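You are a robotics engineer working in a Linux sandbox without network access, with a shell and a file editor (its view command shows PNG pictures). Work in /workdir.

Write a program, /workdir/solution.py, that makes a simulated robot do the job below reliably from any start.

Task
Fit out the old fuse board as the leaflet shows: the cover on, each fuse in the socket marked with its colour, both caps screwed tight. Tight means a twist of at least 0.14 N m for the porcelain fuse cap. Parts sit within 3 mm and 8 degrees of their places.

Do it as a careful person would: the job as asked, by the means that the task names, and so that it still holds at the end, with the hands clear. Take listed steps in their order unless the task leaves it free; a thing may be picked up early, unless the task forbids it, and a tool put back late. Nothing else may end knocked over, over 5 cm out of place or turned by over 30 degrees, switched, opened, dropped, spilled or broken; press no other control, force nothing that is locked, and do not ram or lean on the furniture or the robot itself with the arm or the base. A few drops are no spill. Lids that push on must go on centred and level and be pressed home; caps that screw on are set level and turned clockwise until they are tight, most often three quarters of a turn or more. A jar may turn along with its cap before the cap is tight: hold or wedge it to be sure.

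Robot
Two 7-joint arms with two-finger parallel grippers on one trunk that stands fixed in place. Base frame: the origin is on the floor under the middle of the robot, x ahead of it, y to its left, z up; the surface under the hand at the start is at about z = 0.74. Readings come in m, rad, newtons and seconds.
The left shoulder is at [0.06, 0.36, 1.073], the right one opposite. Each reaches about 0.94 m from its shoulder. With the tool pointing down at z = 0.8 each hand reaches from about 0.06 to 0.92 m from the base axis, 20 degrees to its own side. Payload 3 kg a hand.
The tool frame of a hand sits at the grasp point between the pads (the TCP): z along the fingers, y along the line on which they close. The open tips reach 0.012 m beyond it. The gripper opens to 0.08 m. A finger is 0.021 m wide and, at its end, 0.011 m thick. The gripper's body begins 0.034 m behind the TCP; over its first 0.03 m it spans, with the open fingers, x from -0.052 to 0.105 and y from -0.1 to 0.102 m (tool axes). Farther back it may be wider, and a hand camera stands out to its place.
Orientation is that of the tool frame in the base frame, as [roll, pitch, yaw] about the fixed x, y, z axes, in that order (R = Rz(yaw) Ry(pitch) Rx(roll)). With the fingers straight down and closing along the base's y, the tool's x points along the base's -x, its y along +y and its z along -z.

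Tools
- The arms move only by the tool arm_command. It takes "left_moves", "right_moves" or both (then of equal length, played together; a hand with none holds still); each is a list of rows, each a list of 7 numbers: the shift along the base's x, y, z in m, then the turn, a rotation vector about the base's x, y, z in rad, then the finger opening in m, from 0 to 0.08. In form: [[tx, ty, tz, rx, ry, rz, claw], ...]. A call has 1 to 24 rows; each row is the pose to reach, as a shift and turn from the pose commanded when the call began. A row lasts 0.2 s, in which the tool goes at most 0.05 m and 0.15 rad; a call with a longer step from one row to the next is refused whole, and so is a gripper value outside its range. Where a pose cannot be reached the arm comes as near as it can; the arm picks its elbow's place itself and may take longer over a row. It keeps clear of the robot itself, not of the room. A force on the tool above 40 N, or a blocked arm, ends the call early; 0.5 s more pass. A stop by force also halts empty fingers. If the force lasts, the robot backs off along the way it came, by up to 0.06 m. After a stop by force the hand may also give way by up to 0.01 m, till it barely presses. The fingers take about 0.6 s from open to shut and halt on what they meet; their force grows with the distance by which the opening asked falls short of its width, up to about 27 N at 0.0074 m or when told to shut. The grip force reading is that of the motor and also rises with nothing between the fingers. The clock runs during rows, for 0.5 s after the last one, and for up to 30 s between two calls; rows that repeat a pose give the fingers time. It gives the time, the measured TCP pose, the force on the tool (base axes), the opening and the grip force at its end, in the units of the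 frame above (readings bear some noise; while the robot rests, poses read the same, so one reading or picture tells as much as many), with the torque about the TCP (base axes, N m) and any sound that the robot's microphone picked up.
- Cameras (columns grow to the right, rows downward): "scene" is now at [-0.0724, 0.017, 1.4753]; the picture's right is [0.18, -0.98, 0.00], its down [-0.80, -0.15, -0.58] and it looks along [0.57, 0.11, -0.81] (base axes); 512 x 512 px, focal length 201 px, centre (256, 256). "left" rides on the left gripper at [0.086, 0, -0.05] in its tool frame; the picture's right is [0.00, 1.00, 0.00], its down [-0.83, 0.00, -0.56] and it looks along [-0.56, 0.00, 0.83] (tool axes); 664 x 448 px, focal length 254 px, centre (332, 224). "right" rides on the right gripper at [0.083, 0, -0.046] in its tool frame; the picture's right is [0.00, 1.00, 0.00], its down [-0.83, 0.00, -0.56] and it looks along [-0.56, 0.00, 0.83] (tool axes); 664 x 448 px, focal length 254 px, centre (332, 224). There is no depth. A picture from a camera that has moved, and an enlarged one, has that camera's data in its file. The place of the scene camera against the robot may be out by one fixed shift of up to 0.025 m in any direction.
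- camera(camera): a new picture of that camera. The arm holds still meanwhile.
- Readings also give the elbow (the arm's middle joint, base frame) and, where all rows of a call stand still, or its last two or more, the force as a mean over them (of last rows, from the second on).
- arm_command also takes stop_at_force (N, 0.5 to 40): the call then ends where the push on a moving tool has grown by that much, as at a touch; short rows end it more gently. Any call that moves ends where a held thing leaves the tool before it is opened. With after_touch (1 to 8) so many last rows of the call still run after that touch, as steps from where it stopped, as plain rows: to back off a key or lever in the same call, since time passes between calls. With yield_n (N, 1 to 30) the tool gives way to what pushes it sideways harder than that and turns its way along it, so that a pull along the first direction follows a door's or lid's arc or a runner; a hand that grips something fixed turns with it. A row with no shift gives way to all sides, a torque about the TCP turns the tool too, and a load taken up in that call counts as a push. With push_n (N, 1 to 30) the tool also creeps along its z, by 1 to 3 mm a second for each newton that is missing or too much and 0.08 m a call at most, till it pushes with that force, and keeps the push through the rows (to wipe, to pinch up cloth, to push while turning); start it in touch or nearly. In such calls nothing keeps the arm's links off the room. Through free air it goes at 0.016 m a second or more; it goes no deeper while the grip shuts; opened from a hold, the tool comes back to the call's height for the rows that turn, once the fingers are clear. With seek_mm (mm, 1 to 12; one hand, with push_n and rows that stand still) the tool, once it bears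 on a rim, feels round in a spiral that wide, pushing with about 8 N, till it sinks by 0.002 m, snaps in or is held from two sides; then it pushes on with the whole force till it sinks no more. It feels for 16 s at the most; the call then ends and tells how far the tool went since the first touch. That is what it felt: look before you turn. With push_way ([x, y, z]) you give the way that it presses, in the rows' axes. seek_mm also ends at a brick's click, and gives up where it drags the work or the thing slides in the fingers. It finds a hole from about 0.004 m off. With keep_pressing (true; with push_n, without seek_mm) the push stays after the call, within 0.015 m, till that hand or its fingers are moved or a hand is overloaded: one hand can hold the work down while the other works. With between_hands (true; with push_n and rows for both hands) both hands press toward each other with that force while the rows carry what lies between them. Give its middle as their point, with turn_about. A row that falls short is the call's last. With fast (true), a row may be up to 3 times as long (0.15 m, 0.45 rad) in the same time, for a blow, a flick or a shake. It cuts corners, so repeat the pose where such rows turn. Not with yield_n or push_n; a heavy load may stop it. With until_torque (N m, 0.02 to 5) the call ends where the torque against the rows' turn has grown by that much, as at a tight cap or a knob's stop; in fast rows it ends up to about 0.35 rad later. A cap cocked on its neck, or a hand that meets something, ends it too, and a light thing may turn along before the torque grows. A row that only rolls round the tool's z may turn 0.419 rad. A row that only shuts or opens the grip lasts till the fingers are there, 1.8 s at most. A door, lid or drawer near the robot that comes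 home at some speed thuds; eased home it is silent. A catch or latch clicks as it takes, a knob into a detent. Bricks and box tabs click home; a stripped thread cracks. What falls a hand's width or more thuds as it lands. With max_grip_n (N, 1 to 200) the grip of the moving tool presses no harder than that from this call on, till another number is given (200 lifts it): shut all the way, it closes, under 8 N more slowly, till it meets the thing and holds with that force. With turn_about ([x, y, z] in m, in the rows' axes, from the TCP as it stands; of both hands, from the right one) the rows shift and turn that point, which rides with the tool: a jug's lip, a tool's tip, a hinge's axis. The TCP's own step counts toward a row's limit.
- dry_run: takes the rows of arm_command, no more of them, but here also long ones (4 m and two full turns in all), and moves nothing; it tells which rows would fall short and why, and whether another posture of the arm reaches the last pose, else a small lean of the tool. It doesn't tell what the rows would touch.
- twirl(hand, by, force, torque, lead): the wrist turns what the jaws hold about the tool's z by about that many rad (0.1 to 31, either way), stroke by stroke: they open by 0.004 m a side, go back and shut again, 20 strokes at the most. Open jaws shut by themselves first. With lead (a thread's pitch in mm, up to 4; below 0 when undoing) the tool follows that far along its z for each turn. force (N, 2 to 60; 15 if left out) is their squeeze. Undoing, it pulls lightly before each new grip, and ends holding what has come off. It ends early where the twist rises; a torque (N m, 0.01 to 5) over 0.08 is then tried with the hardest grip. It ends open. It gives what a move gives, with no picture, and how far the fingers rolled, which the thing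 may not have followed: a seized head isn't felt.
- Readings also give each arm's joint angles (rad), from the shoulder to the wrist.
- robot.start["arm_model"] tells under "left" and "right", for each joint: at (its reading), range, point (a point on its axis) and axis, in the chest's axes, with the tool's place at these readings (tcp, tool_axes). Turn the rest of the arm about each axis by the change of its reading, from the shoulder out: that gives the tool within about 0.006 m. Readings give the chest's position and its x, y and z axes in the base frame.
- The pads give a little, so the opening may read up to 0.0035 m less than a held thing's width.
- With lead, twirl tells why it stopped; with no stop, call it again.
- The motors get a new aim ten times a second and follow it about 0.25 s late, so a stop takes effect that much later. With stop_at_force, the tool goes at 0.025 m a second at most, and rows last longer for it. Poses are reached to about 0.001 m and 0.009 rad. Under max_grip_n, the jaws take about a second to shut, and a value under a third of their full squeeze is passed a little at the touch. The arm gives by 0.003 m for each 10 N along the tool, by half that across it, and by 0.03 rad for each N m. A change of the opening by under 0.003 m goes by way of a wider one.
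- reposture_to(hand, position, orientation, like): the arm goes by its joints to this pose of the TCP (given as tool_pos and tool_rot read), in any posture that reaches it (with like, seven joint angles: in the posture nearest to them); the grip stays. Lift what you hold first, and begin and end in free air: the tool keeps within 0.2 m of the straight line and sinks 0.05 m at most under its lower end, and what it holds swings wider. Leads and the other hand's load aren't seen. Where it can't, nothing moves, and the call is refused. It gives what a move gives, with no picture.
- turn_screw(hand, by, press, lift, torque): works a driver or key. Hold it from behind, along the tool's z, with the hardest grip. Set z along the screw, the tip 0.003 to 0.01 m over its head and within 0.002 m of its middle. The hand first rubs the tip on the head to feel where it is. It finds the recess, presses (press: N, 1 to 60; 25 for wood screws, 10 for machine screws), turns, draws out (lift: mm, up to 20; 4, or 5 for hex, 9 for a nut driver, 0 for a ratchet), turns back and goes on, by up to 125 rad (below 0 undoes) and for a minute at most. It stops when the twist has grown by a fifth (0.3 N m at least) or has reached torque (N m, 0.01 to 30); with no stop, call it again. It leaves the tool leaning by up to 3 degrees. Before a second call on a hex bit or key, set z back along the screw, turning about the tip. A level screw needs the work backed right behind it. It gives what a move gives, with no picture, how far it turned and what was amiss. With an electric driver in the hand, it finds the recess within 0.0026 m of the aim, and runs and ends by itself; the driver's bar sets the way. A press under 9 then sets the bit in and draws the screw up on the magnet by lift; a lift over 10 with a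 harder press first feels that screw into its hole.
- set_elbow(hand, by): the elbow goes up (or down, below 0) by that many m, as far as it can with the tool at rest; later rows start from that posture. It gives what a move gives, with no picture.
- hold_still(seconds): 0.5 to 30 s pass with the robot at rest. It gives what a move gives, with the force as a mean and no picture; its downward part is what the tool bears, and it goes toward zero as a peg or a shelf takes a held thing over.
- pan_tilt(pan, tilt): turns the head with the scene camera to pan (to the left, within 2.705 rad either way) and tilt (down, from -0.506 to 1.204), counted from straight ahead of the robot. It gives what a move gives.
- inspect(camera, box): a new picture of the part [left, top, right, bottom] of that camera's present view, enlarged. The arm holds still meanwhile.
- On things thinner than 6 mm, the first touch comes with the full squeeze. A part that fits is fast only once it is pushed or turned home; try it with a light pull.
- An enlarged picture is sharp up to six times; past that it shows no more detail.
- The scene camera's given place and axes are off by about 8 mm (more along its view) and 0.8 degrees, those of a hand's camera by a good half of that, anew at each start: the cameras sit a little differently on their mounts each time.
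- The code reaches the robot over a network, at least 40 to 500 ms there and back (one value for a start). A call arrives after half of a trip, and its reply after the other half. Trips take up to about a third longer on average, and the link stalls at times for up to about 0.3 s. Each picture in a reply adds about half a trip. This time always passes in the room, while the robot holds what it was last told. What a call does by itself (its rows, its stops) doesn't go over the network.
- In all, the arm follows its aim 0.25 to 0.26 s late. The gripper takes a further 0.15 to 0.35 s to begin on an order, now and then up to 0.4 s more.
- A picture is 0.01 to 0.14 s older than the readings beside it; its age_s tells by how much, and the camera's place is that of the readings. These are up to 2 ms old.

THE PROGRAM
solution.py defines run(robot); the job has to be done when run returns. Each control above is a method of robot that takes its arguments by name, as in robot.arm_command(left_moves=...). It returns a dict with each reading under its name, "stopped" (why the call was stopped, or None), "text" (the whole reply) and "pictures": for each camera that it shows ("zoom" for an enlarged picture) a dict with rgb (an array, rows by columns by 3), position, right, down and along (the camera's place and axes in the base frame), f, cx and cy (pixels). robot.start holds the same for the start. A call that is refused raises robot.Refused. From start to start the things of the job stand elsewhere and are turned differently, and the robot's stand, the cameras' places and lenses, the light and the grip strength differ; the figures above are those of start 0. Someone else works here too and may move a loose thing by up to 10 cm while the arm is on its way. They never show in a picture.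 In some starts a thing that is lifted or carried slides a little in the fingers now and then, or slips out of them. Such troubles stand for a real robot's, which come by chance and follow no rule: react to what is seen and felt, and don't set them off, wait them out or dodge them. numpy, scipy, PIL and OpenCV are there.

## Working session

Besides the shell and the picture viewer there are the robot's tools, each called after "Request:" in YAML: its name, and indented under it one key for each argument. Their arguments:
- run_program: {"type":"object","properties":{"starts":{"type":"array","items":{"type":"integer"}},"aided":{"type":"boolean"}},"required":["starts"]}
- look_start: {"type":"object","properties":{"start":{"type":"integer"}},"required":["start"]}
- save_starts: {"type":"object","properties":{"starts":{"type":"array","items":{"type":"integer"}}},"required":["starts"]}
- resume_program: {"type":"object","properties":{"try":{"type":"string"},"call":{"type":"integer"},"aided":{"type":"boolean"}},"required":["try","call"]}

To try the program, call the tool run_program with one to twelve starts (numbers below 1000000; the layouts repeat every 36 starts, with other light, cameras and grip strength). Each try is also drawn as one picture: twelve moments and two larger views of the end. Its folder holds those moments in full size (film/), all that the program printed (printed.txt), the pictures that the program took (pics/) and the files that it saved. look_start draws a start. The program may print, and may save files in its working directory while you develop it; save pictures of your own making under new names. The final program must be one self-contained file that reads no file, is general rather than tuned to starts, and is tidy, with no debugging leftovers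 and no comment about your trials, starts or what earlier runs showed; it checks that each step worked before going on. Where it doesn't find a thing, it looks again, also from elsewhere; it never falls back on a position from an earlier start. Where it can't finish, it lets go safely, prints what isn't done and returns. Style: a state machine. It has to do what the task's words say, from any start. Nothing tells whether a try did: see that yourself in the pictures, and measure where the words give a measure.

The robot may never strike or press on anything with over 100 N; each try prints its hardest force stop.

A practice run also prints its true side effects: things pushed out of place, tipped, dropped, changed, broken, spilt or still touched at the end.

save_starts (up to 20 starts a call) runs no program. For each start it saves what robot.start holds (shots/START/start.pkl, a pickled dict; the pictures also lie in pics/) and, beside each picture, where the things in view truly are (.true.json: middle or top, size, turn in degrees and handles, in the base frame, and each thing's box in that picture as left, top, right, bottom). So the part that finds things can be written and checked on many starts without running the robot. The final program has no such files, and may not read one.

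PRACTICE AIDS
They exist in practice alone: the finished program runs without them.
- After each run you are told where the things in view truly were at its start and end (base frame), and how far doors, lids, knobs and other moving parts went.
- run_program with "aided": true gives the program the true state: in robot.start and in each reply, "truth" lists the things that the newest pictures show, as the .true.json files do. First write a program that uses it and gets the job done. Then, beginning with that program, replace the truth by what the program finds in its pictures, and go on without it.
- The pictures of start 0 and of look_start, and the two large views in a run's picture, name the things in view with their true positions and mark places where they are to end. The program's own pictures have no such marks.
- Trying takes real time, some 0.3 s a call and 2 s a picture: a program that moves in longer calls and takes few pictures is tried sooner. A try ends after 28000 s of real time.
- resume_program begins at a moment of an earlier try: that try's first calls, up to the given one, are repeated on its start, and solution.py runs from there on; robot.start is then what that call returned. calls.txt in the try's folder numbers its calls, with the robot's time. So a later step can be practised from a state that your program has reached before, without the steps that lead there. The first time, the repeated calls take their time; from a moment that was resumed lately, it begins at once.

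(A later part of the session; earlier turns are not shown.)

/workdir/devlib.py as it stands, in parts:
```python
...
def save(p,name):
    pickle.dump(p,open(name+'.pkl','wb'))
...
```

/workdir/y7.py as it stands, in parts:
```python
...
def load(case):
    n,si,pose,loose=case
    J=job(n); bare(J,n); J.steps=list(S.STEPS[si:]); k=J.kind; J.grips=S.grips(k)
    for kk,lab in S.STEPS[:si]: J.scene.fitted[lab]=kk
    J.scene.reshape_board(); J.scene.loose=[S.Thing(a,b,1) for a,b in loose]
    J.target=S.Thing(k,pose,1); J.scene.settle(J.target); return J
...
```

View /workdir/slip250.png

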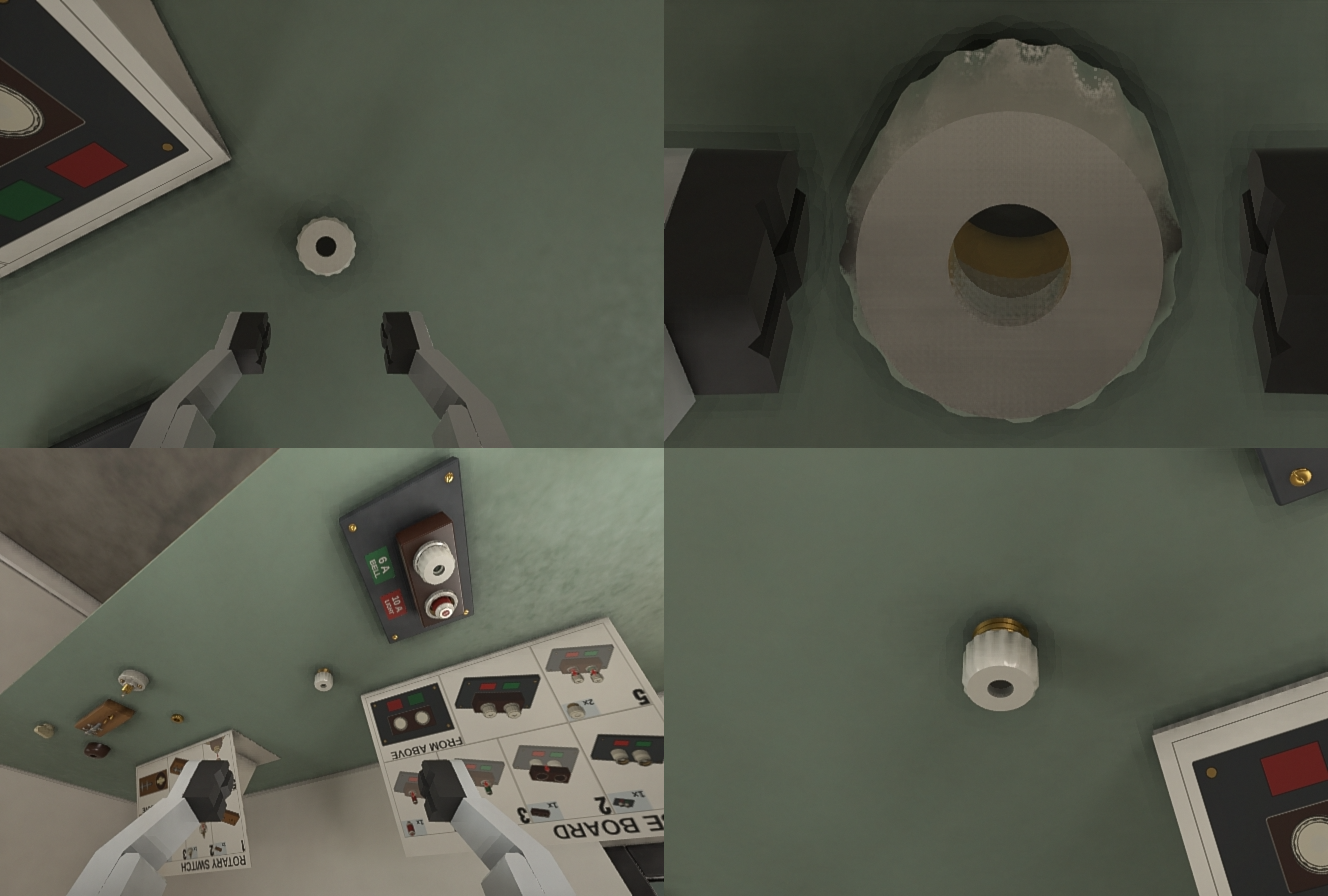

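Request:
run_program:
  starts: [252,253,254,255,256,257,258,259,260,261,262,263]

```text
start 252: the program ran to its end; ended at 530 s after 261 calls; force stops 0; side effects: none; picture: runs/050_start252/film.png
truly, at the start (base frame, m): slate fuse board middle [0.603, -0.035, 0.771], turned 59.0 degrees; two-hole fuse cover middle [0.843, -0.325, 0.758], turned 37.0 degrees; red bottle fuse middle [0.588, 0.13, 0.765], turned 88.0 degrees; green bottle fuse middle [0.695, -0.154, 0.765], turned 7.0 degrees; porcelain fuse cap middle [0.659, 0.245, 0.756], turned -138.0 degrees; porcelain fuse cap middle [0.741, -0.119, 0.756], turned -88.0 degrees; blue bottle fuse middle [0.449, 0.088, 0.771], turned 135.0 degrees; wooden fuse stand middle [0.449, 0.088, 0.753], turned -45.0 degrees; fuse board leaflet middle [0.926, 0.12, 0.873], turned -48.0 degrees
truly, at the end (base frame, m): slate fuse board middle [0.602, -0.033, 0.771], turned 59.0 degrees; two-hole fuse cover middle [0.588, -0.025, 0.779], turned 59.0 degrees; red bottle fuse middle [0.604, 0.002, 0.794], turned 56.0 degrees; green bottle fuse middle [0.572, -0.051, 0.794], turned 24.0 degrees; porcelain fuse cap middle [0.604, 0.002, 0.809], turned -17.0 degrees; porcelain fuse cap middle [0.572, -0.051, 0.809], turned 100.0 degrees; blue bottle fuse middle [0.449, 0.088, 0.771], turned 135.0 degrees; wooden fuse stand middle [0.449, 0.088, 0.753], turned -45.0 degrees; fuse board leaflet middle [0.926, 0.12, 0.873], turned -48.0 degrees
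The board is fitted out.

start 253: the program ran to its end; ended at 474 s after 251 calls; force stops 0; side effects: none; picture: runs/050_start253/film.png
truly, at the start (base frame, m): slate fuse board middle [0.635, -0.02, 0.771], turned -83.0 degrees; two-hole fuse cover middle [0.81, -0.173, 0.758], turned -44.0 degrees; red bottle fuse middle [0.511, 0.099, 0.765], turned -59.0 degrees; green bottle fuse middle [0.578, 0.141, 0.765], turned -47.0 degrees; porcelain fuse cap middle [0.431, 0.004, 0.756], turned -47.0 degrees; porcelain fuse cap middle [0.747, 0.074, 0.756], turned -39.0 degrees; blue bottle fuse middle [0.449, 0.088, 0.771], turned 135.0 degrees; wooden fuse stand middle [0.449, 0.088, 0.753], turned -45.0 degrees; fuse board leaflet middle [0.824, 0.25, 0.873], turned -32.0 degrees
truly, at the end (base frame, m): slate fuse board middle [0.635, -0.019, 0.771], turned -83.0 degrees; two-hole fuse cover middle [0.651, -0.017, 0.779], turned -83.0 degrees; red bottle fuse middle [0.654, -0.048, 0.794], turned 157.0 degrees; green bottle fuse middle [0.647, 0.013, 0.794], turned -58.0 degrees; porcelain fuse cap middle [0.654, -0.048, 0.809], turned 144.0 degrees; porcelain fuse cap middle [0.647, 0.014, 0.809], turned 31.0 degrees; blue bottle fuse middle [0.449, 0.088, 0.771], turned 135.0 degrees; wooden fuse stand middle [0.449, 0.088, 0.753], turned -45.0 degrees; fuse board leaflet middle [0.824, 0.25, 0.873], turned -32.0 degrees
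The board is fitted out.

start 254: the program ran to its end; ended at 484 s after 245 calls; force stops 0; side effects: none; picture: runs/050_start254/film.png
truly, at the start (base frame, m): slate fuse board middle [0.344, -0.446, 0.771], turned -64.0 degrees; two-hole fuse cover middle [0.355, -0.682, 0.758], turned -167.0 degrees; red bottle fuse middle [0.41, -0.197, 0.765], turned -140.0 degrees; green bottle fuse middle [0.483, -0.447, 0.765], turned -163.0 degrees; porcelain fuse cap middle [0.447, -0.273, 0.756], turned -28.0 degrees; porcelain fuse cap middle [0.524, -0.599, 0.756], turned 49.0 degrees; blue bottle fuse middle [0.33, -0.205, 0.771], turned 90.0 degrees; wooden fuse stand middle [0.33, -0.205, 0.753], turned -90.0 degrees; fuse board leaflet middle [0.721, -0.413, 0.873], turned -96.0 degrees
truly, at the end (base frame, m): slate fuse board middle [0.345, -0.444, 0.771], turned -64.0 degrees; two-hole fuse cover middle [0.359, -0.437, 0.779], turned -64.0 degrees; red bottle fuse middle [0.373, -0.465, 0.794], turned 125.0 degrees; green bottle fuse middle [0.346, -0.409, 0.794], turned -166.0 degrees; porcelain fuse cap middle [0.345, -0.409, 0.809], turned 106.0 degrees; porcelain fuse cap middle [0.373, -0.465, 0.809], turned -36.0 degrees; blue bottle fuse middle [0.33, -0.205, 0.771], turned 90.0 degrees; wooden fuse stand middle [0.33, -0.205, 0.753], turned -90.0 degrees; fuse board leaflet middle [0.721, -0.413, 0.873], turned -96.0 degrees
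The board is fitted out.

start 255: the program ran to its end; ended at 451 s after 240 calls; force stops 0; side effects: none; picture: runs/050_start255/film.png
truly, at the start (base frame, m): slate fuse board middle [0.567, -0.162, 0.771], turned 143.0 degrees; two-hole fuse cover middle [0.529, -0.355, 0.758], turned -40.0 degrees; red bottle fuse middle [0.511, 0.035, 0.765], turned 173.0 degrees; green bottle fuse middle [0.402, -0.146, 0.765], turned 102.0 degrees; porcelain fuse cap middle [0.625, 0.163, 0.756], turned -15.0 degrees; porcelain fuse cap middle [0.398, -0.236, 0.756], turned 150.0 degrees; blue bottle fuse middle [0.48, 0.145, 0.771], turned 90.0 degrees; wooden fuse stand middle [0.48, 0.145, 0.753], turned -90.0 degrees; fuse board leaflet middle [0.85, -0.077, 0.873], turned -85.0 degrees; porcelain switch insert middle [0.49, -0.63, 0.764], turned -65.0 degrees
truly, at the end (base frame, m): slate fuse board middle [0.568, -0.162, 0.771], turned 143.0 degrees; two-hole fuse cover middle [0.558, -0.175, 0.779], turned -36.0 degrees; red bottle fuse middle [0.533, -0.156, 0.794], turned 63.0 degrees; green bottle fuse middle [0.582, -0.193, 0.794], turned 47.0 degrees; porcelain fuse cap middle [0.533, -0.156, 0.809], turned 75.0 degrees; porcelain fuse cap middle [0.583, -0.193, 0.809], turned -31.0 degrees; fuse board leaflet middle [0.85, -0.077, 0.873], turned -85.0 degrees; blue bottle fuse middle [0.48, 0.145, 0.771], turned 90.0 degrees; wooden fuse stand middle [0.48, 0.145, 0.753], turned -90.0 degrees
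The board is fitted out.

start 256: the program ran to its end; ended at 452 s after 249 calls; force stops 0; side effects: none; picture: runs/050_start256/film.png
truly, at the start (base frame, m): slate fuse board middle [0.682, -0.05, 0.771], turned 16.0 degrees; two-hole fuse cover middle [0.813, -0.208, 0.758], turned 130.0 degrees; red bottle fuse middle [0.675, 0.182, 0.765], turned 114.0 degrees; green bottle fuse middle [0.514, 0.179, 0.765], turned 147.0 degrees; porcelain fuse cap middle [0.595, 0.189, 0.756], turned -83.0 degrees; porcelain fuse cap middle [0.876, -0.088, 0.756], turned -179.0 degrees; blue bottle fuse middle [0.52, 0.088, 0.771], turned 135.0 degrees; wooden fuse stand middle [0.52, 0.088, 0.753], turned -45.0 degrees; fuse board leaflet middle [0.939, 0.206, 0.873], turned -60.0 degrees
truly, at the end (base frame, m): slate fuse board middle [0.681, -0.05, 0.771], turned 16.0 degrees; two-hole fuse cover middle [0.678, -0.034, 0.779], turned 17.0 degrees; red bottle fuse middle [0.707, -0.026, 0.794], turned -169.0 degrees; green bottle fuse middle [0.647, -0.042, 0.794], turned 164.0 degrees; porcelain fuse cap middle [0.647, -0.043, 0.809], turned 92.0 degrees; porcelain fuse cap middle [0.707, -0.026, 0.809], turned -115.0 degrees; blue bottle fuse middle [0.52, 0.088, 0.771], turned 135.0 degrees; wooden fuse stand middle [0.52, 0.088, 0.753], turned -45.0 degrees; fuse board leaflet middle [0.939, 0.206, 0.873], turned -60.0 degrees
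The board is fitted out.

start 257: the program ran to its end; ended at 461 s after 234 calls; force stops 0; side effects: none; picture: runs/050_start257/film.png
truly, at the start (base frame, m): slate fuse board middle [0.653, -0.14, 0.771], turned -22.0 degrees; two-hole fuse cover middle [0.915, -0.282, 0.758], turned 40.0 degrees; red bottle fuse middle [0.623, 0.133, 0.765], turned 126.0 degrees; green bottle fuse middle [0.421, 0.104, 0.765], turned 24.0 degrees; porcelain fuse cap middle [0.63, 0.059, 0.756], turned -75.0 degrees; porcelain fuse cap middle [0.744, -0.02, 0.756], turned 135.0 degrees; blue bottle fuse middle [0.484, -0.018, 0.771], turned 135.0 degrees; wooden fuse stand middle [0.484, -0.018, 0.753], turned -45.0 degrees
truly, at the end (base frame, m): slate fuse board middle [0.653, -0.14, 0.771], turned -22.0 degrees; two-hole fuse cover middle [0.658, -0.125, 0.779], turned -22.0 degrees; red bottle fuse middle [0.687, -0.137, 0.794], turned 73.0 degrees; green bottle fuse middle [0.63, -0.114, 0.794], turned -12.0 degrees; porcelain fuse cap middle [0.63, -0.113, 0.809], turned 135.0 degrees; porcelain fuse cap middle [0.687, -0.137, 0.809], turned 164.0 degrees; fuse board leaflet middle [0.928, -0.005, 0.873], turned -48.0 degrees; blue bottle fuse middle [0.484, -0.018, 0.771], turned 135.0 degrees; wooden fuse stand middle [0.484, -0.018, 0.753], turned -45.0 degrees
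The board is fitted out.

start 258: the program ran to its end; ended at 457 s after 241 calls; force stops 0; side effects: none; picture: runs/050_start258/film.png
truly, at the start (base frame, m): slate fuse board middle [0.711, -0.112, 0.771], turned -66.0 degrees; two-hole fuse cover middle [0.811, -0.316, 0.758], turned 45.0 degrees; red bottle fuse middle [0.707, 0.136, 0.765], turned -48.0 degrees; green bottle fuse middle [0.531, 0.138, 0.765], turned 123.0 degrees; porcelain fuse cap middle [0.492, -0.039, 0.756], turned 158.0 degrees; porcelain fuse cap middle [0.822, 0.01, 0.756], turned -180.0 degrees; blue bottle fuse middle [0.52, 0.018, 0.771], turned 135.0 degrees; wooden fuse stand middle [0.52, 0.018, 0.753], turned -45.0 degrees; fuse board leaflet middle [0.92, 0.143, 0.873], turned -48.0 degrees
truly, at the end (base frame, m): slate fuse board middle [0.712, -0.112, 0.771], turned -66.0 degrees; two-hole fuse cover middle [0.727, -0.106, 0.779], turned 114.0 degrees; red bottle fuse middle [0.739, -0.133, 0.794], turned -28.0 degrees; green bottle fuse middle [0.714, -0.077, 0.794], turned 76.0 degrees; porcelain fuse cap middle [0.74, -0.134, 0.809], turned -9.0 degrees; porcelain fuse cap middle [0.714, -0.077, 0.809], turned -138.0 degrees; blue bottle fuse middle [0.52, 0.018, 0.771], turned 135.0 degrees; fuse board leaflet middle [0.92, 0.143, 0.873], turned -48.0 degrees; wooden fuse stand middle [0.52, 0.018, 0.753], turned -45.0 degrees
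The board is fitted out.

start 259: the program ran to its end; ended at 475 s after 261 calls; force stops 0; side effects: none; picture: runs/050_start259/film.png
truly, at the start (base frame, m): slate fuse board middle [0.724, -0.123, 0.771], turned -103.0 degrees; two-hole fuse cover middle [0.822, -0.364, 0.758], turned -81.0 degrees; red bottle fuse middle [0.657, -0.283, 0.765], turned 146.0 degrees; green bottle fuse middle [0.568, 0.085, 0.765], turned -35.0 degrees; porcelain fuse cap middle [0.655, 0.084, 0.756], turned -140.0 degrees; porcelain fuse cap middle [0.919, -0.255, 0.756], turned -22.0 degrees; blue bottle fuse middle [0.484, -0.018, 0.771], turned 135.0 degrees; wooden fuse stand middle [0.484, -0.018, 0.753], turned -45.0 degrees; fuse board leaflet middle [0.85, 0.097, 0.873], turned -46.0 degrees
truly, at the end (base frame, m): slate fuse board middle [0.723, -0.123, 0.771], turned -103.0 degrees; two-hole fuse cover middle [0.739, -0.127, 0.779], turned -104.0 degrees; red bottle fuse middle [0.731, -0.156, 0.794], turned 78.0 degrees; green bottle fuse middle [0.746, -0.097, 0.794], turned -76.0 degrees; porcelain fuse cap middle [0.746, -0.096, 0.809], turned 58.0 degrees; porcelain fuse cap middle [0.732, -0.156, 0.809], turned 152.0 degrees; fuse board leaflet middle [0.85, 0.097, 0.873], turned -46.0 degrees; blue bottle fuse middle [0.484, -0.018, 0.771], turned 135.0 degrees; wooden fuse stand middle [0.484, -0.018, 0.753], turned -45.0 degrees
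The board is fitted out.

start 260: the program ran to its end; ended at 440 s after 245 calls; force stops 0; side effects: none; picture: runs/050_start260/film.png
truly, at the start (base frame, m): slate fuse board middle [0.455, -0.17, 0.771], turned 89.0 degrees; two-hole fuse cover middle [0.454, -0.458, 0.758], turned -81.0 degrees; red bottle fuse middle [0.445, 0.016, 0.765], turned 36.0 degrees; green bottle fuse middle [0.334, -0.07, 0.765], turned -95.0 degrees; porcelain fuse cap middle [0.522, 0.129, 0.756], turned -4.0 degrees; porcelain fuse cap middle [0.509, -0.326, 0.756], turned 155.0 degrees; fuse board leaflet middle [0.764, -0.222, 0.873], turned -88.0 degrees; blue bottle fuse middle [0.38, 0.045, 0.771], turned 90.0 degrees; wooden fuse stand middle [0.38, 0.045, 0.753], turned -90.0 degrees
truly, at the end (base frame, m): slate fuse board middle [0.455, -0.17, 0.771], turned 89.0 degrees; two-hole fuse cover middle [0.44, -0.17, 0.779], turned -91.0 degrees; red bottle fuse middle [0.439, -0.14, 0.794], turned -9.0 degrees; green bottle fuse middle [0.438, -0.201, 0.794], turned -115.0 degrees; porcelain fuse cap middle [0.44, -0.139, 0.809], turned 162.0 degrees; porcelain fuse cap middle [0.439, -0.201, 0.809], turned -28.0 degrees; blue bottle fuse middle [0.38, 0.045, 0.771], turned 90.0 degrees; wooden fuse stand middle [0.38, 0.045, 0.753], turned -90.0 degrees; fuse board leaflet middle [0.764, -0.222, 0.873], turned -88.0 degrees
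The board is fitted out.

start 261: the program ran to its end; ended at 574 s after 269 calls; force stops 0; side effects: none; picture: runs/050_start261/film.png
truly, at the start (base frame, m): slate fuse board middle [0.725, -0.118, 0.771], turned -40.0 degrees; two-hole fuse cover middle [0.888, -0.264, 0.758], turned -89.0 degrees; red bottle fuse middle [0.618, 0.02, 0.765], turned -151.0 degrees; green bottle fuse middle [0.647, -0.2, 0.765], turned -155.0 degrees; porcelain fuse cap middle [0.531, 0.024, 0.756], turned -62.0 degrees; porcelain fuse cap middle [0.679, -0.267, 0.756], turned -67.0 degrees; blue bottle fuse middle [0.484, -0.018, 0.771], turned 135.0 degrees; wooden fuse stand middle [0.484, -0.018, 0.753], turned -45.0 degrees
truly, at the end (base frame, m): slate fuse board middle [0.725, -0.117, 0.771], turned -39.0 degrees; two-hole fuse cover middle [0.736, -0.105, 0.779], turned 141.0 degrees; red bottle fuse middle [0.76, -0.124, 0.794], turned -130.0 degrees; green bottle fuse middle [0.712, -0.085, 0.794], turned -164.0 degrees; porcelain fuse cap middle [0.76, -0.124, 0.808], turned -12.0 degrees; porcelain fuse cap middle [0.712, -0.085, 0.809], turned 128.0 degrees; fuse board leaflet middle [0.946, 0.052, 0.873], turned -56.0 degrees; blue bottle fuse middle [0.484, -0.018, 0.771], turned 135.0 degrees; wooden fuse stand middle [0.484, -0.018, 0.753], turned -45.0 degrees
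The board is fitted out.

start 262: the program ran to its end; ended at 506 s after 273 calls; force stops 0; side effects: none; picture: runs/050_start262/film.png
truly, at the start (base frame, m): slate fuse board middle [0.443, -0.633, 0.771], turned -94.0 degrees; two-hole fuse cover middle [0.298, -0.548, 0.758], turned -117.0 degrees; red bottle fuse middle [0.246, -0.344, 0.765], turned -145.0 degrees; green bottle fuse middle [0.336, -0.394, 0.765], turned 75.0 degrees; porcelain fuse cap middle [0.42, -0.27, 0.756], turned 71.0 degrees; porcelain fuse cap middle [0.439, -0.482, 0.756], turned 85.0 degrees; blue bottle fuse middle [0.33, -0.205, 0.771], turned 90.0 degrees; wooden fuse stand middle [0.33, -0.205, 0.753], turned -90.0 degrees
truly, at the end (base frame, m): slate fuse board middle [0.444, -0.632, 0.771], turned -94.0 degrees; two-hole fuse cover middle [0.46, -0.633, 0.779], turned -93.0 degrees; red bottle fuse middle [0.458, -0.664, 0.794], turned 112.0 degrees; green bottle fuse middle [0.462, -0.602, 0.794], turned -20.0 degrees; porcelain fuse cap middle [0.458, -0.664, 0.809], turned -169.0 degrees; porcelain fuse cap middle [0.462, -0.602, 0.809], turned -4.0 degrees; fuse board leaflet middle [0.725, -0.437, 0.873], turned -103.0 degrees
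Setback in grasp: the fingers did not get down
The board is fitted out.

start 263: the program ran to its end; ended at 595 s after 266 calls; force stops 0; side effects: none; picture: runs/050_start263/film.png
truly, at the start (base frame, m): slate fuse board middle [0.452, -0.161, 0.771], turned -96.0 degrees; two-hole fuse cover middle [0.405, -0.424, 0.758], turned -75.0 degrees; red bottle fuse middle [0.54, 0.001, 0.765], turned 49.0 degrees; green bottle fuse middle [0.497, 0.001, 0.765], turned -5.0 degrees; porcelain fuse cap middle [0.509, 0.128, 0.756], turned -34.0 degrees; porcelain fuse cap middle [0.573, -0.242, 0.756], turned -88.0 degrees; blue bottle fuse middle [0.38, 0.045, 0.771], turned 90.0 degrees; wooden fuse stand middle [0.38, 0.045, 0.753], turned -90.0 degrees; fuse board leaflet middle [0.726, -0.173, 0.873], turned -86.0 degrees
truly, at the end (base frame, m): slate fuse board middle [0.452, -0.161, 0.771], turned -96.0 degrees; two-hole fuse cover middle [0.468, -0.162, 0.779], turned -96.0 degrees; red bottle fuse middle [0.465, -0.193, 0.794], turned 103.0 degrees; green bottle fuse middle [0.471, -0.132, 0.794], turned 42.0 degrees; porcelain fuse cap middle [0.471, -0.132, 0.809], turned 129.0 degrees; porcelain fuse cap middle [0.465, -0.194, 0.809], turned 151.0 degrees; fuse board leaflet middle [0.726, -0.173, 0.873], turned -86.0 degrees; blue bottle fuse middle [0.38, 0.045, 0.771], turned 90.0 degrees; wooden fuse stand middle [0.38, 0.045, 0.753], turned -90.0 degrees
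The board is fitted out.
```

```bash
cd /workdir && ls runs/050_start262/pics/*.png | xargs -n1 basename | tr '\n' ' '; awk '{print $1,$2,$4}' runs/050_start262/calls.txt | grep -v arm_command | tr '\n' ';'
```

```text
000_left.png 000_right.png 000_scene.png 005_right.png 006_zoom.png 009_right.png 010_zoom.png 012_right.png 013_zoom.png 016_right.png 018_right.png 024_right.png 028_zoom.png 035_right.png 036_zoom.png 052_right.png 054_right.png 057_right.png 061_zoom.png 068_right.png 069_zoom.png 080_right.png 083_right.png 088_right.png 100_right.png 105_right.png 107_right.png 112_zoom.png 114_zoom.png 119_zoom.png 124_right.png 128_zoom.png 134_right.png 135_zoom.png 147_right.png 149_right.png 153_right.png 156_zoom.png 163_right.png 164_zoom.png 173_right.png 176_right.png 229_right.png 231_right.png 233_right.png 237_zoom.png 243_right.png 244_zoom.png 254_right.png 256_right.png 308_right.png 310_right.png 4 10.4 camera;5 10.6 inspect;7 13.2 camera;8 13.5 inspect;10 16.1 camera;11 16.3 inspect;13 29.5 camera;15 32.6 camera;17 43.0 reposture_to;19 46.4 camera;22 51.9 inspect;28 59.4 camera;29 59.7 inspect;41 79.9 camera;43 83.7 camera;45 93.8 camera;48 100.0 inspect;54 110.0 camera;55 110.2 inspect;64 124.1 camera;66 127.8 camera;68 137.0 reposture_to;70 142.6 camera;77 154.2 reposture_to;80 162.0 camera;82 164.3 reposture_to;84 167.1 camera;86 170.0 camera;88 179.0 reposture_to;90 180.3 inspect;92 183.4 inspect;94 187.2 reposture_to;96 190.0 inspect;98 201.4 reposture_to;100 205.7 camera;103 211.8 inspect;109 222.2 camera;110 222.4 inspect;120 240.7 camera;122 244.6 camera;125 260.6 camera;128 266.3 inspect;134 276.4 camera;135 276.7 inspect;144 290.0 camera;146 293.4 camera;195 370.1 camera;197 374.0 camera;199 386.3 camera;202 391.9 inspect;208 401.7 camera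;209 402.0 inspect;218 416.2 camera;220 419.9 camera;269 498.8 camera;271 502.4 camera;
```

```bash
cd /workdir && sed -n '66,84p' runs/050_start262/calls.txt; python3 - <<'E'
from PIL import Image
import json
fs=['088_right','100_right','114_zoom','124_right']
im=Image.new('RGB',(1328,896))
for i,f in enumerate(fs):
    im.paste(Image.open(f'runs/050_start262/pics/{f}.png').convert('RGB').resize((664,448)),(i%2*664,i//2*448))
    j=json.load(open(f'runs/050_start262/pics/{f}.json')); print(f,j.get('position'),j.get('along'))
im.save('t262.png')
E
```

```text
66 127.8 s camera
67 134.4 s arm_command
68 137.0 s reposture_to
69 142.4 s arm_command
70 142.6 s camera
71 145.5 s arm_command
72 147.3 s arm_command
73 148.3 s arm_command
74 149.7 s arm_command
75 151.2 s arm_command
76 152.3 s arm_command
77 154.2 s reposture_to
78 159.4 s arm_command
79 161.8 s arm_command
80 162.0 s camera
81 163.1 s arm_command
82 164.3 s reposture_to
83 167.0 s arm_command
84 167.1 s camera
088_right [0.3689, -0.3454, 0.847] [-0.84, 0.0002, -0.5427]
100_right [0.0742, -0.0453, 1.082] [0.3864, -0.604, -0.697]
114_zoom [0.1835, -0.3493, 1.1289] [0.1969, 0.0128, -0.9804]
124_right [0.2396, -0.3477, 0.9183] [-0.0052, -0.0027, -1.0]
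```

View /workdir/t262.png

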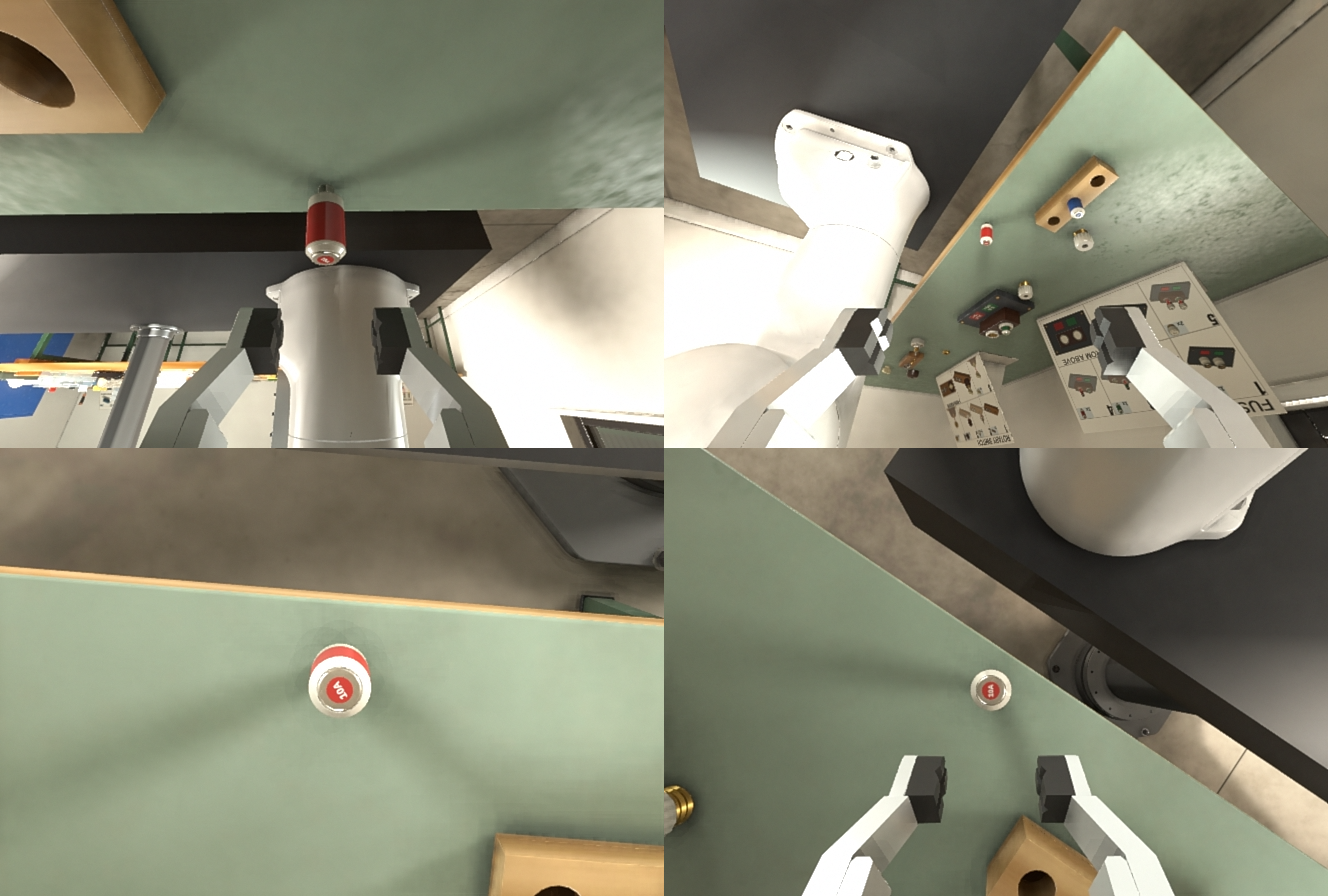

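```bash
cd /workdir && cp solution.py final_e34.py && cat > solution.py <<'E'
def run(robot):
    print(robot.start["text"])
E
```

```text
(no output)
```

Request:
resume_program:
  try: "050_start262"
  call: 72

```text
start 262: the program ran to its end; ended at 146 s after 0 calls; force stops 0; side effects: none; picture: runs/051_start262/film.png
truly, at the start (base frame, m): slate fuse board middle [0.443, -0.633, 0.771], turned -94.0 degrees; two-hole fuse cover middle [0.298, -0.548, 0.758], turned -117.0 degrees; red bottle fuse middle [0.246, -0.344, 0.765], turned -145.0 degrees; green bottle fuse middle [0.336, -0.394, 0.765], turned 75.0 degrees; porcelain fuse cap middle [0.42, -0.27, 0.756], turned 71.0 degrees; porcelain fuse cap middle [0.439, -0.482, 0.756], turned 85.0 degrees; blue bottle fuse middle [0.33, -0.205, 0.771], turned 90.0 degrees; wooden fuse stand middle [0.33, -0.205, 0.753], turned -90.0 degrees
truly, at the end (base frame, m): slate fuse board middle [0.443, -0.633, 0.771], turned -94.0 degrees; two-hole fuse cover middle [0.459, -0.634, 0.779], turned -94.0 degrees; red bottle fuse middle [0.246, -0.344, 0.765], turned -145.0 degrees; porcelain fuse cap middle [0.42, -0.27, 0.756], turned 71.0 degrees; blue bottle fuse middle [0.33, -0.205, 0.771], turned 90.0 degrees; wooden fuse stand middle [0.33, -0.205, 0.753], turned -90.0 degrees
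t: 145.9
left_tool_pos: [0.2305, 0.5508, 1.1036]
left_tool_rot: [-3.141, 0.0, -3.14]
left_ft_force: [-0.2, -0.1, -0.1]
left_ft_torque: [0.01, -0.02, -0.01]
left_opening: 0.08
left_gripper_force: 0.2
left_joint angles: [-0.099, -1.203, -0.543, 2.761, -0.504, 1.534, -0.291]
left_elbow: [-0.2123, 0.3729, 1.2529]
right_tool_pos: [0.2618, -0.3429, 0.815]
right_tool_rot: [-3.138, 0.403, 0.002]
right_ft_force: [-0.4, -0.3, 0.3]
right_ft_torque: [0.03, 0.02, 0.02]
right_opening: 0.0353
right_gripper_force: 0.0
right_joint angles: [1.159, -0.351, -1.342, 3.03, -0.593, 0.716, -2.686]
right_elbow: [0.0941, -0.4747, 1.3759]
right hand out of reach, approached as far as the arm can: row 1 (row 1: the arm would meet the robot's body; short by 0.021 m and 0.0 rad)
right joints allow a turn about the tool's z of: [4.712, 0.0]
chest position: [-0.0, -0.0002, 1.073]
chest axes: [[1.0, 0.0, 0.0], [0.0, 1.0, 0.0001], [0.0, -0.0001, 1.0]]
head pan, tilt: [-0.703, 0.866]
```

```bash
cd /workdir && cp final_e34.py solution.py && md5sum solution.py
```

```text
c980dfeab4df01d93792d08e13b2af1c  solution.py
```

Request:
run_program:
  starts: [264,265,266,267,268,269,270,271,272,273,274,275]

```text
start 264: the program ran to its end; ended at 466 s after 239 calls; force stops 0; side effects: none; picture: runs/052_start264/film.png
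truly, at the start (base frame, m): slate fuse board middle [0.515, -0.079, 0.771], turned -176.0 degrees; two-hole fuse cover middle [0.504, -0.332, 0.758], turned 100.0 degrees; red bottle fuse middle [0.402, 0.195, 0.765], turned 9.0 degrees; green bottle fuse middle [0.456, 0.029, 0.765], turned -143.0 degrees; porcelain fuse cap middle [0.664, -0.153, 0.756], turned -111.0 degrees; porcelain fuse cap middle [0.49, -0.222, 0.756], turned -129.0 degrees; blue bottle fuse middle [0.48, 0.145, 0.771], turned 90.0 degrees; wooden fuse stand middle [0.48, 0.145, 0.753], turned -90.0 degrees
truly, at the end (base frame, m): slate fuse board middle [0.516, -0.079, 0.771], turned -176.0 degrees; two-hole fuse cover middle [0.517, -0.095, 0.779], turned 4.0 degrees; red bottle fuse middle [0.485, -0.097, 0.794], turned -134.0 degrees; green bottle fuse middle [0.548, -0.093, 0.794], turned -139.0 degrees; porcelain fuse cap middle [0.486, -0.097, 0.808], turned 82.0 degrees; porcelain fuse cap middle [0.548, -0.093, 0.809], turned 66.0 degrees; blue bottle fuse middle [0.48, 0.145, 0.771], turned 90.0 degrees; wooden fuse stand middle [0.48, 0.145, 0.753], turned -90.0 degrees; fuse board leaflet middle [0.826, -0.065, 0.873], turned -95.0 degrees
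The board is fitted out.

start 265: the program ran to its end; ended at 438 s after 245 calls; force stops 0; side effects: none; picture: runs/052_start265/film.png
truly, at the start (base frame, m): slate fuse board middle [0.728, -0.083, 0.771], turned -129.0 degrees; two-hole fuse cover middle [0.834, -0.3, 0.758], turned -38.0 degrees; red bottle fuse middle [0.451, 0.124, 0.765], turned 38.0 degrees; green bottle fuse middle [0.804, -0.179, 0.765], turned -15.0 degrees; porcelain fuse cap middle [0.646, 0.085, 0.756], turned 42.0 degrees; porcelain fuse cap middle [0.724, -0.26, 0.756], turned 79.0 degrees; blue bottle fuse middle [0.52, 0.018, 0.771], turned 135.0 degrees; wooden fuse stand middle [0.52, 0.018, 0.753], turned -45.0 degrees
truly, at the end (base frame, m): slate fuse board middle [0.729, -0.083, 0.771], turned -129.0 degrees; two-hole fuse cover middle [0.742, -0.093, 0.779], turned -128.0 degrees; red bottle fuse middle [0.722, -0.117, 0.794], turned 13.0 degrees; green bottle fuse middle [0.761, -0.069, 0.794], turned -81.0 degrees; porcelain fuse cap middle [0.722, -0.117, 0.809], turned -172.0 degrees; porcelain fuse cap middle [0.761, -0.069, 0.809], turned -88.0 degrees; blue bottle fuse middle [0.52, 0.018, 0.771], turned 135.0 degrees; wooden fuse stand middle [0.52, 0.018, 0.753], turned -45.0 degrees; fuse board leaflet middle [1.025, 0.036, 0.873], turned -36.0 degrees
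The board is fitted out.

start 266: the program ran to its end; ended at 577 s after 274 calls; force stops 0; side effects: none; picture: runs/052_start266/film.png
truly, at the start (base frame, m): slate fuse board middle [0.366, -0.109, 0.771], turned -82.0 degrees; two-hole fuse cover middle [0.374, -0.42, 0.758], turned -162.0 degrees; red bottle fuse middle [0.473, 0.128, 0.765], turned 111.0 degrees; green bottle fuse middle [0.449, 0.23, 0.765], turned 81.0 degrees; porcelain fuse cap middle [0.517, -0.006, 0.756], turned 94.0 degrees; porcelain fuse cap middle [0.591, -0.077, 0.756], turned -136.0 degrees; blue bottle fuse middle [0.38, 0.145, 0.771], turned 90.0 degrees; fuse board leaflet middle [0.747, -0.165, 0.873], turned -89.0 degrees; wooden fuse stand middle [0.38, 0.145, 0.753], turned -90.0 degrees
truly, at the end (base frame, m): slate fuse board middle [0.366, -0.11, 0.771], turned -84.0 degrees; two-hole fuse cover middle [0.382, -0.108, 0.779], turned -84.0 degrees; red bottle fuse middle [0.385, -0.139, 0.794], turned 62.0 degrees; green bottle fuse middle [0.379, -0.078, 0.794], turned -65.0 degrees; porcelain fuse cap middle [0.379, -0.077, 0.809], turned -166.0 degrees; porcelain fuse cap middle [0.385, -0.139, 0.809], turned 130.0 degrees; blue bottle fuse middle [0.38, 0.145, 0.771], turned 90.0 degrees; wooden fuse stand middle [0.38, 0.145, 0.753], turned -90.0 degrees; fuse board leaflet middle [0.747, -0.165, 0.873], turned -89.0 degrees
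The board is fitted out.

start 267: the program ran to its end; ended at 410 s after 231 calls; force stops 0; side effects: none; picture: runs/052_start267/film.png
truly, at the start (base frame, m): slate fuse board middle [0.662, -0.05, 0.771], turned 75.0 degrees; two-hole fuse cover middle [0.91, -0.115, 0.758], turned -131.0 degrees; red bottle fuse middle [0.253, 0.107, 0.765], turned 72.0 degrees; green bottle fuse middle [0.488, 0.13, 0.765], turned 94.0 degrees; porcelain fuse cap middle [0.533, 0.161, 0.756], turned -122.0 degrees; porcelain fuse cap middle [0.681, -0.268, 0.756], turned 161.0 degrees; fuse board leaflet middle [0.769, 0.22, 0.873], turned -55.0 degrees
truly, at the end (base frame, m): slate fuse board middle [0.663, -0.049, 0.771], turned 75.0 degrees; two-hole fuse cover middle [0.648, -0.046, 0.779], turned -105.0 degrees; red bottle fuse middle [0.656, -0.016, 0.794], turned 26.0 degrees; green bottle fuse middle [0.639, -0.075, 0.794], turned -38.0 degrees; porcelain fuse cap middle [0.656, -0.015, 0.809], turned 45.0 degrees; porcelain fuse cap middle [0.639, -0.075, 0.809], turned 6.0 degrees; fuse board leaflet middle [0.769, 0.22, 0.873], turned -55.0 degrees; blue bottle fuse middle [0.414, 0.053, 0.771], turned 135.0 degrees; wooden fuse stand middle [0.414, 0.053, 0.753], turned -45.0 degrees
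The board is fitted out.

start 268: the program ran to its end; ended at 465 s after 253 calls; force stops 0; side effects: none; picture: runs/052_start268/film.png
truly, at the start (base frame, m): slate fuse board middle [0.435, -0.483, 0.771], turned -81.0 degrees; two-hole fuse cover middle [0.293, -0.613, 0.758], turned -102.0 degrees; red bottle fuse middle [0.349, -0.054, 0.765], turned -116.0 degrees; green bottle fuse middle [0.427, -0.333, 0.765], turned -117.0 degrees; porcelain fuse cap middle [0.408, -0.279, 0.756], turned -178.0 degrees; porcelain fuse cap middle [0.446, -0.659, 0.756], turned 121.0 degrees; blue bottle fuse middle [0.33, -0.205, 0.771], turned 90.0 degrees; wooden fuse stand middle [0.33, -0.205, 0.753], turned -90.0 degrees; fuse board leaflet middle [0.679, -0.527, 0.873], turned -93.0 degrees
truly, at the end (base frame, m): slate fuse board middle [0.436, -0.481, 0.771], turned -81.0 degrees; two-hole fuse cover middle [0.452, -0.479, 0.779], turned -81.0 degrees; red bottle fuse middle [0.456, -0.509, 0.794], turned -137.0 degrees; green bottle fuse middle [0.448, -0.448, 0.794], turned -36.0 degrees; porcelain fuse cap middle [0.457, -0.509, 0.809], turned -48.0 degrees; porcelain fuse cap middle [0.447, -0.448, 0.809], turned -63.0 degrees; fuse board leaflet middle [0.679, -0.527, 0.873], turned -93.0 degrees; blue bottle fuse middle [0.33, -0.205, 0.771], turned 90.0 degrees; wooden fuse stand middle [0.33, -0.205, 0.753], turned -90.0 degrees
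The board is fitted out.

start 269: the program ran to its end; ended at 519 s after 274 calls; force stops 0; side effects: none; picture: runs/052_start269/film.png
truly, at the start (base frame, m): slate fuse board middle [0.541, -0.178, 0.771], turned 36.0 degrees; two-hole fuse cover middle [0.579, 0.035, 0.758], turned 85.0 degrees; red bottle fuse middle [0.535, 0.178, 0.765], turned 46.0 degrees; green bottle fuse middle [0.466, 0.102, 0.765], turned -76.0 degrees; porcelain fuse cap middle [0.439, 0.049, 0.756], turned 120.0 degrees; porcelain fuse cap middle [0.363, -0.117, 0.756], turned 146.0 degrees; blue bottle fuse middle [0.43, 0.295, 0.771], turned 90.0 degrees; wooden fuse stand middle [0.43, 0.295, 0.753], turned -90.0 degrees; fuse board leaflet middle [0.788, -0.014, 0.873], turned -93.0 degrees; knurled brass ring middle [0.57, -0.53, 0.744], turned 90.0 degrees; porcelain switch insert middle [0.44, -0.48, 0.764], turned -65.0 degrees
truly, at the end (base frame, m): slate fuse board middle [0.541, -0.177, 0.771], turned 36.0 degrees; two-hole fuse cover middle [0.531, -0.165, 0.779], turned 36.0 degrees; red bottle fuse middle [0.556, -0.146, 0.794], turned 23.0 degrees; green bottle fuse middle [0.506, -0.183, 0.794], turned -107.0 degrees; porcelain fuse cap middle [0.556, -0.146, 0.809], turned -75.0 degrees; porcelain fuse cap middle [0.506, -0.182, 0.809], turned -56.0 degrees; fuse board leaflet middle [0.788, -0.014, 0.873], turned -93.0 degrees
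Setback in approach: the cap is not where it was seen
The board is fitted out.

start 270: the program ran to its end; ended at 511 s after 265 calls; force stops 0; side effects: none; picture: runs/052_start270/film.png
truly, at the start (base frame, m): slate fuse board middle [0.689, -0.07, 0.771], turned -44.0 degrees; two-hole fuse cover middle [0.929, -0.18, 0.758], turned 100.0 degrees; red bottle fuse middle [0.518, -0.06, 0.765], turned -13.0 degrees; green bottle fuse middle [0.823, -0.016, 0.765], turned 178.0 degrees; porcelain fuse cap middle [0.55, 0.113, 0.756], turned 174.0 degrees; porcelain fuse cap middle [0.591, 0.056, 0.756], turned -47.0 degrees; blue bottle fuse middle [0.484, 0.053, 0.771], turned 135.0 degrees; wooden fuse stand middle [0.484, 0.053, 0.753], turned -45.0 degrees; fuse board leaflet middle [0.818, 0.239, 0.873], turned -40.0 degrees
truly, at the end (base frame, m): slate fuse board middle [0.688, -0.068, 0.771], turned -43.0 degrees; two-hole fuse cover middle [0.7, -0.056, 0.779], turned -44.0 degrees; red bottle fuse middle [0.722, -0.077, 0.794], turned 18.0 degrees; green bottle fuse middle [0.677, -0.035, 0.794], turned 45.0 degrees; porcelain fuse cap middle [0.722, -0.077, 0.809], turned -120.0 degrees; porcelain fuse cap middle [0.676, -0.035, 0.809], turned 37.0 degrees; blue bottle fuse middle [0.484, 0.053, 0.771], turned 135.0 degrees; fuse board leaflet middle [0.818, 0.239, 0.873], turned -40.0 degrees; wooden fuse stand middle [0.484, 0.053, 0.753], turned -45.0 degrees
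The board is fitted out.

start 271: the program ran to its end; ended at 732 s after 353 calls; force stops 0; side effects: none; picture: runs/052_start271/film.png
truly, at the start (base frame, m): slate fuse board middle [0.732, -0.153, 0.771], turned -165.0 degrees; two-hole fuse cover middle [0.891, -0.26, 0.758], turned 71.0 degrees; red bottle fuse middle [0.595, -0.088, 0.765], turned 102.0 degrees; green bottle fuse middle [0.648, -0.025, 0.765], turned -42.0 degrees; porcelain fuse cap middle [0.631, 0.034, 0.756], turned 35.0 degrees; porcelain fuse cap middle [0.808, -0.35, 0.756], turned -49.0 degrees; blue bottle fuse middle [0.484, -0.018, 0.771], turned 135.0 degrees; wooden fuse stand middle [0.484, -0.018, 0.753], turned -45.0 degrees; fuse board leaflet middle [0.919, 0.079, 0.873], turned -60.0 degrees
truly, at the end (base frame, m): slate fuse board middle [0.73, -0.154, 0.771], turned -166.0 degrees; two-hole fuse cover middle [0.734, -0.169, 0.779], turned 13.0 degrees; red bottle fuse middle [0.705, -0.177, 0.794], turned 67.0 degrees; green bottle fuse middle [0.764, -0.162, 0.794], turned -68.0 degrees; porcelain fuse cap middle [0.704, -0.177, 0.809], turned -114.0 degrees; porcelain fuse cap middle [0.764, -0.162, 0.809], turned 142.0 degrees; blue bottle fuse middle [0.484, -0.018, 0.771], turned 135.0 degrees; fuse board leaflet middle [0.919, 0.079, 0.873], turned -60.0 degrees; wooden fuse stand middle [0.484, -0.018, 0.753], turned -45.0 degrees
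Setback in carry: the cap is not in the fingers
Setback in carry: the cap cannot be brought to its place as it is held
Setback in carry: the cap cannot be brought to its place as it is held
Setback in insert: the cap did not go in
The board is fitted out.

start 272: the program ran to its end; ended at 563 s after 271 calls; force stops 0; side effects: none; picture: runs/052_start272/film.png
truly, at the start (base frame, m): slate fuse board middle [0.652, -0.024, 0.771], turned 161.0 degrees; two-hole fuse cover middle [0.9, -0.115, 0.758], turned 134.0 degrees; red bottle fuse middle [0.404, 0.038, 0.765], turned 153.0 degrees; green bottle fuse middle [0.519, 0.319, 0.765], turned -67.0 degrees; porcelain fuse cap middle [0.509, 0.07, 0.756], turned -131.0 degrees; porcelain fuse cap middle [0.726, 0.115, 0.756], turned -95.0 degrees; blue bottle fuse middle [0.414, 0.124, 0.771], turned 135.0 degrees; wooden fuse stand middle [0.414, 0.124, 0.753], turned -45.0 degrees; fuse board leaflet middle [0.774, 0.284, 0.873], turned -49.0 degrees
truly, at the end (base frame, m): slate fuse board middle [0.651, -0.023, 0.771], turned 162.0 degrees; two-hole fuse cover middle [0.645, -0.038, 0.779], turned 162.0 degrees; red bottle fuse middle [0.617, -0.029, 0.794], turned -60.0 degrees; green bottle fuse middle [0.675, -0.049, 0.794], turned -55.0 degrees; porcelain fuse cap middle [0.675, -0.048, 0.809], turned -57.0 degrees; porcelain fuse cap middle [0.617, -0.029, 0.809], turned 74.0 degrees; blue bottle fuse middle [0.414, 0.124, 0.771], turned 135.0 degrees; wooden fuse stand middle [0.414, 0.124, 0.753], turned -45.0 degrees; fuse board leaflet middle [0.774, 0.284, 0.873], turned -49.0 degrees
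The board is fitted out.

start 273: the program ran to its end; ended at 672 s after 330 calls; force stops 0; side effects: none; picture: runs/052_start273/film.png
truly, at the start (base frame, m): slate fuse board middle [0.665, -0.045, 0.771], turned 44.0 degrees; two-hole fuse cover middle [0.819, -0.183, 0.758], turned 148.0 degrees; red bottle fuse middle [0.423, 0.024, 0.765], turned -147.0 degrees; green bottle fuse middle [0.614, 0.148, 0.765], turned 88.0 degrees; porcelain fuse cap middle [0.519, 0.182, 0.756], turned 120.0 degrees; porcelain fuse cap middle [0.819, 0.02, 0.756], turned -110.0 degrees; blue bottle fuse middle [0.449, 0.088, 0.771], turned 135.0 degrees; wooden fuse stand middle [0.449, 0.088, 0.753], turned -45.0 degrees; fuse board leaflet middle [0.912, 0.168, 0.873], turned -47.0 degrees
truly, at the end (base frame, m): slate fuse board middle [0.666, -0.045, 0.771], turned 44.0 degrees; two-hole fuse cover middle [0.655, -0.033, 0.779], turned -137.0 degrees; red bottle fuse middle [0.677, -0.012, 0.794], turned -88.0 degrees; green bottle fuse middle [0.633, -0.055, 0.794], turned 73.0 degrees; porcelain fuse cap middle [0.677, -0.012, 0.809], turned -60.0 degrees; porcelain fuse cap middle [0.632, -0.054, 0.809], turned 168.0 degrees; fuse board leaflet middle [0.912, 0.168, 0.873], turned -47.0 degrees; blue bottle fuse middle [0.449, 0.088, 0.771], turned 135.0 degrees; wooden fuse stand middle [0.449, 0.088, 0.753], turned -45.0 degrees
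Setback in carry: the arm did not get to its pose
Setback in carry: the board is not seen where it was
The board is fitted out.

start 274: the program ran to its end; ended at 455 s after 231 calls; force stops 0; side effects: none; picture: runs/052_start274/film.png
truly, at the start (base frame, m): slate fuse board middle [0.639, -0.053, 0.771], turned 130.0 degrees; two-hole fuse cover middle [0.794, -0.231, 0.758], turned -13.0 degrees; red bottle fuse middle [0.528, 0.08, 0.765], turned 174.0 degrees; green bottle fuse middle [0.439, -0.062, 0.765], turned 58.0 degrees; porcelain fuse cap middle [0.577, 0.112, 0.756], turned 103.0 degrees; porcelain fuse cap middle [0.809, -0.062, 0.756], turned -48.0 degrees; blue bottle fuse middle [0.414, 0.053, 0.771], turned 135.0 degrees; wooden fuse stand middle [0.414, 0.053, 0.753], turned -45.0 degrees
truly, at the end (base frame, m): slate fuse board middle [0.639, -0.052, 0.771], turned 130.0 degrees; two-hole fuse cover middle [0.627, -0.063, 0.779], turned 130.0 degrees; red bottle fuse middle [0.607, -0.039, 0.794], turned 73.0 degrees; green bottle fuse middle [0.647, -0.086, 0.794], turned 38.0 degrees; porcelain fuse cap middle [0.646, -0.086, 0.809], turned -77.0 degrees; porcelain fuse cap middle [0.607, -0.039, 0.809], turned 42.0 degrees; blue bottle fuse middle [0.414, 0.053, 0.771], turned 135.0 degrees; wooden fuse stand middle [0.414, 0.053, 0.753], turned -45.0 degrees; fuse board leaflet middle [0.884, 0.131, 0.873], turned -43.0 degrees
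The board is fitted out.

start 275: the program ran to its end; ended at 594 s after 271 calls; force stops 0; side effects: none; picture: runs/052_start275/film.png
truly, at the start (base frame, m): slate fuse board middle [0.464, -0.021, 0.771], turned -177.0 degrees; two-hole fuse cover middle [0.552, -0.232, 0.758], turned 172.0 degrees; red bottle fuse middle [0.506, 0.18, 0.765], turned -145.0 degrees; green bottle fuse middle [0.567, 0.11, 0.765], turned 100.0 degrees; porcelain fuse cap middle [0.372, -0.133, 0.756], turned -163.0 degrees; porcelain fuse cap middle [0.453, -0.198, 0.756], turned 0.0 degrees; fuse board leaflet middle [0.735, 0.008, 0.873], turned -89.0 degrees; blue bottle fuse middle [0.38, 0.145, 0.771], turned 90.0 degrees; wooden fuse stand middle [0.38, 0.145, 0.753], turned -90.0 degrees
truly, at the end (base frame, m): slate fuse board middle [0.463, -0.021, 0.771], turned -177.0 degrees; two-hole fuse cover middle [0.464, -0.037, 0.779], turned -177.0 degrees; red bottle fuse middle [0.433, -0.039, 0.794], turned 136.0 degrees; green bottle fuse middle [0.494, -0.036, 0.794], turned 179.0 degrees; porcelain fuse cap middle [0.432, -0.039, 0.809], turned 9.0 degrees; porcelain fuse cap middle [0.494, -0.036, 0.809], turned -113.0 degrees; blue bottle fuse middle [0.38, 0.145, 0.771], turned 90.0 degrees; wooden fuse stand middle [0.38, 0.145, 0.753], turned -90.0 degrees; fuse board leaflet middle [0.735, 0.008, 0.873], turned -89.0 degrees
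Setback in carry: the cap is not in the fingers
The board is fitted out.
```

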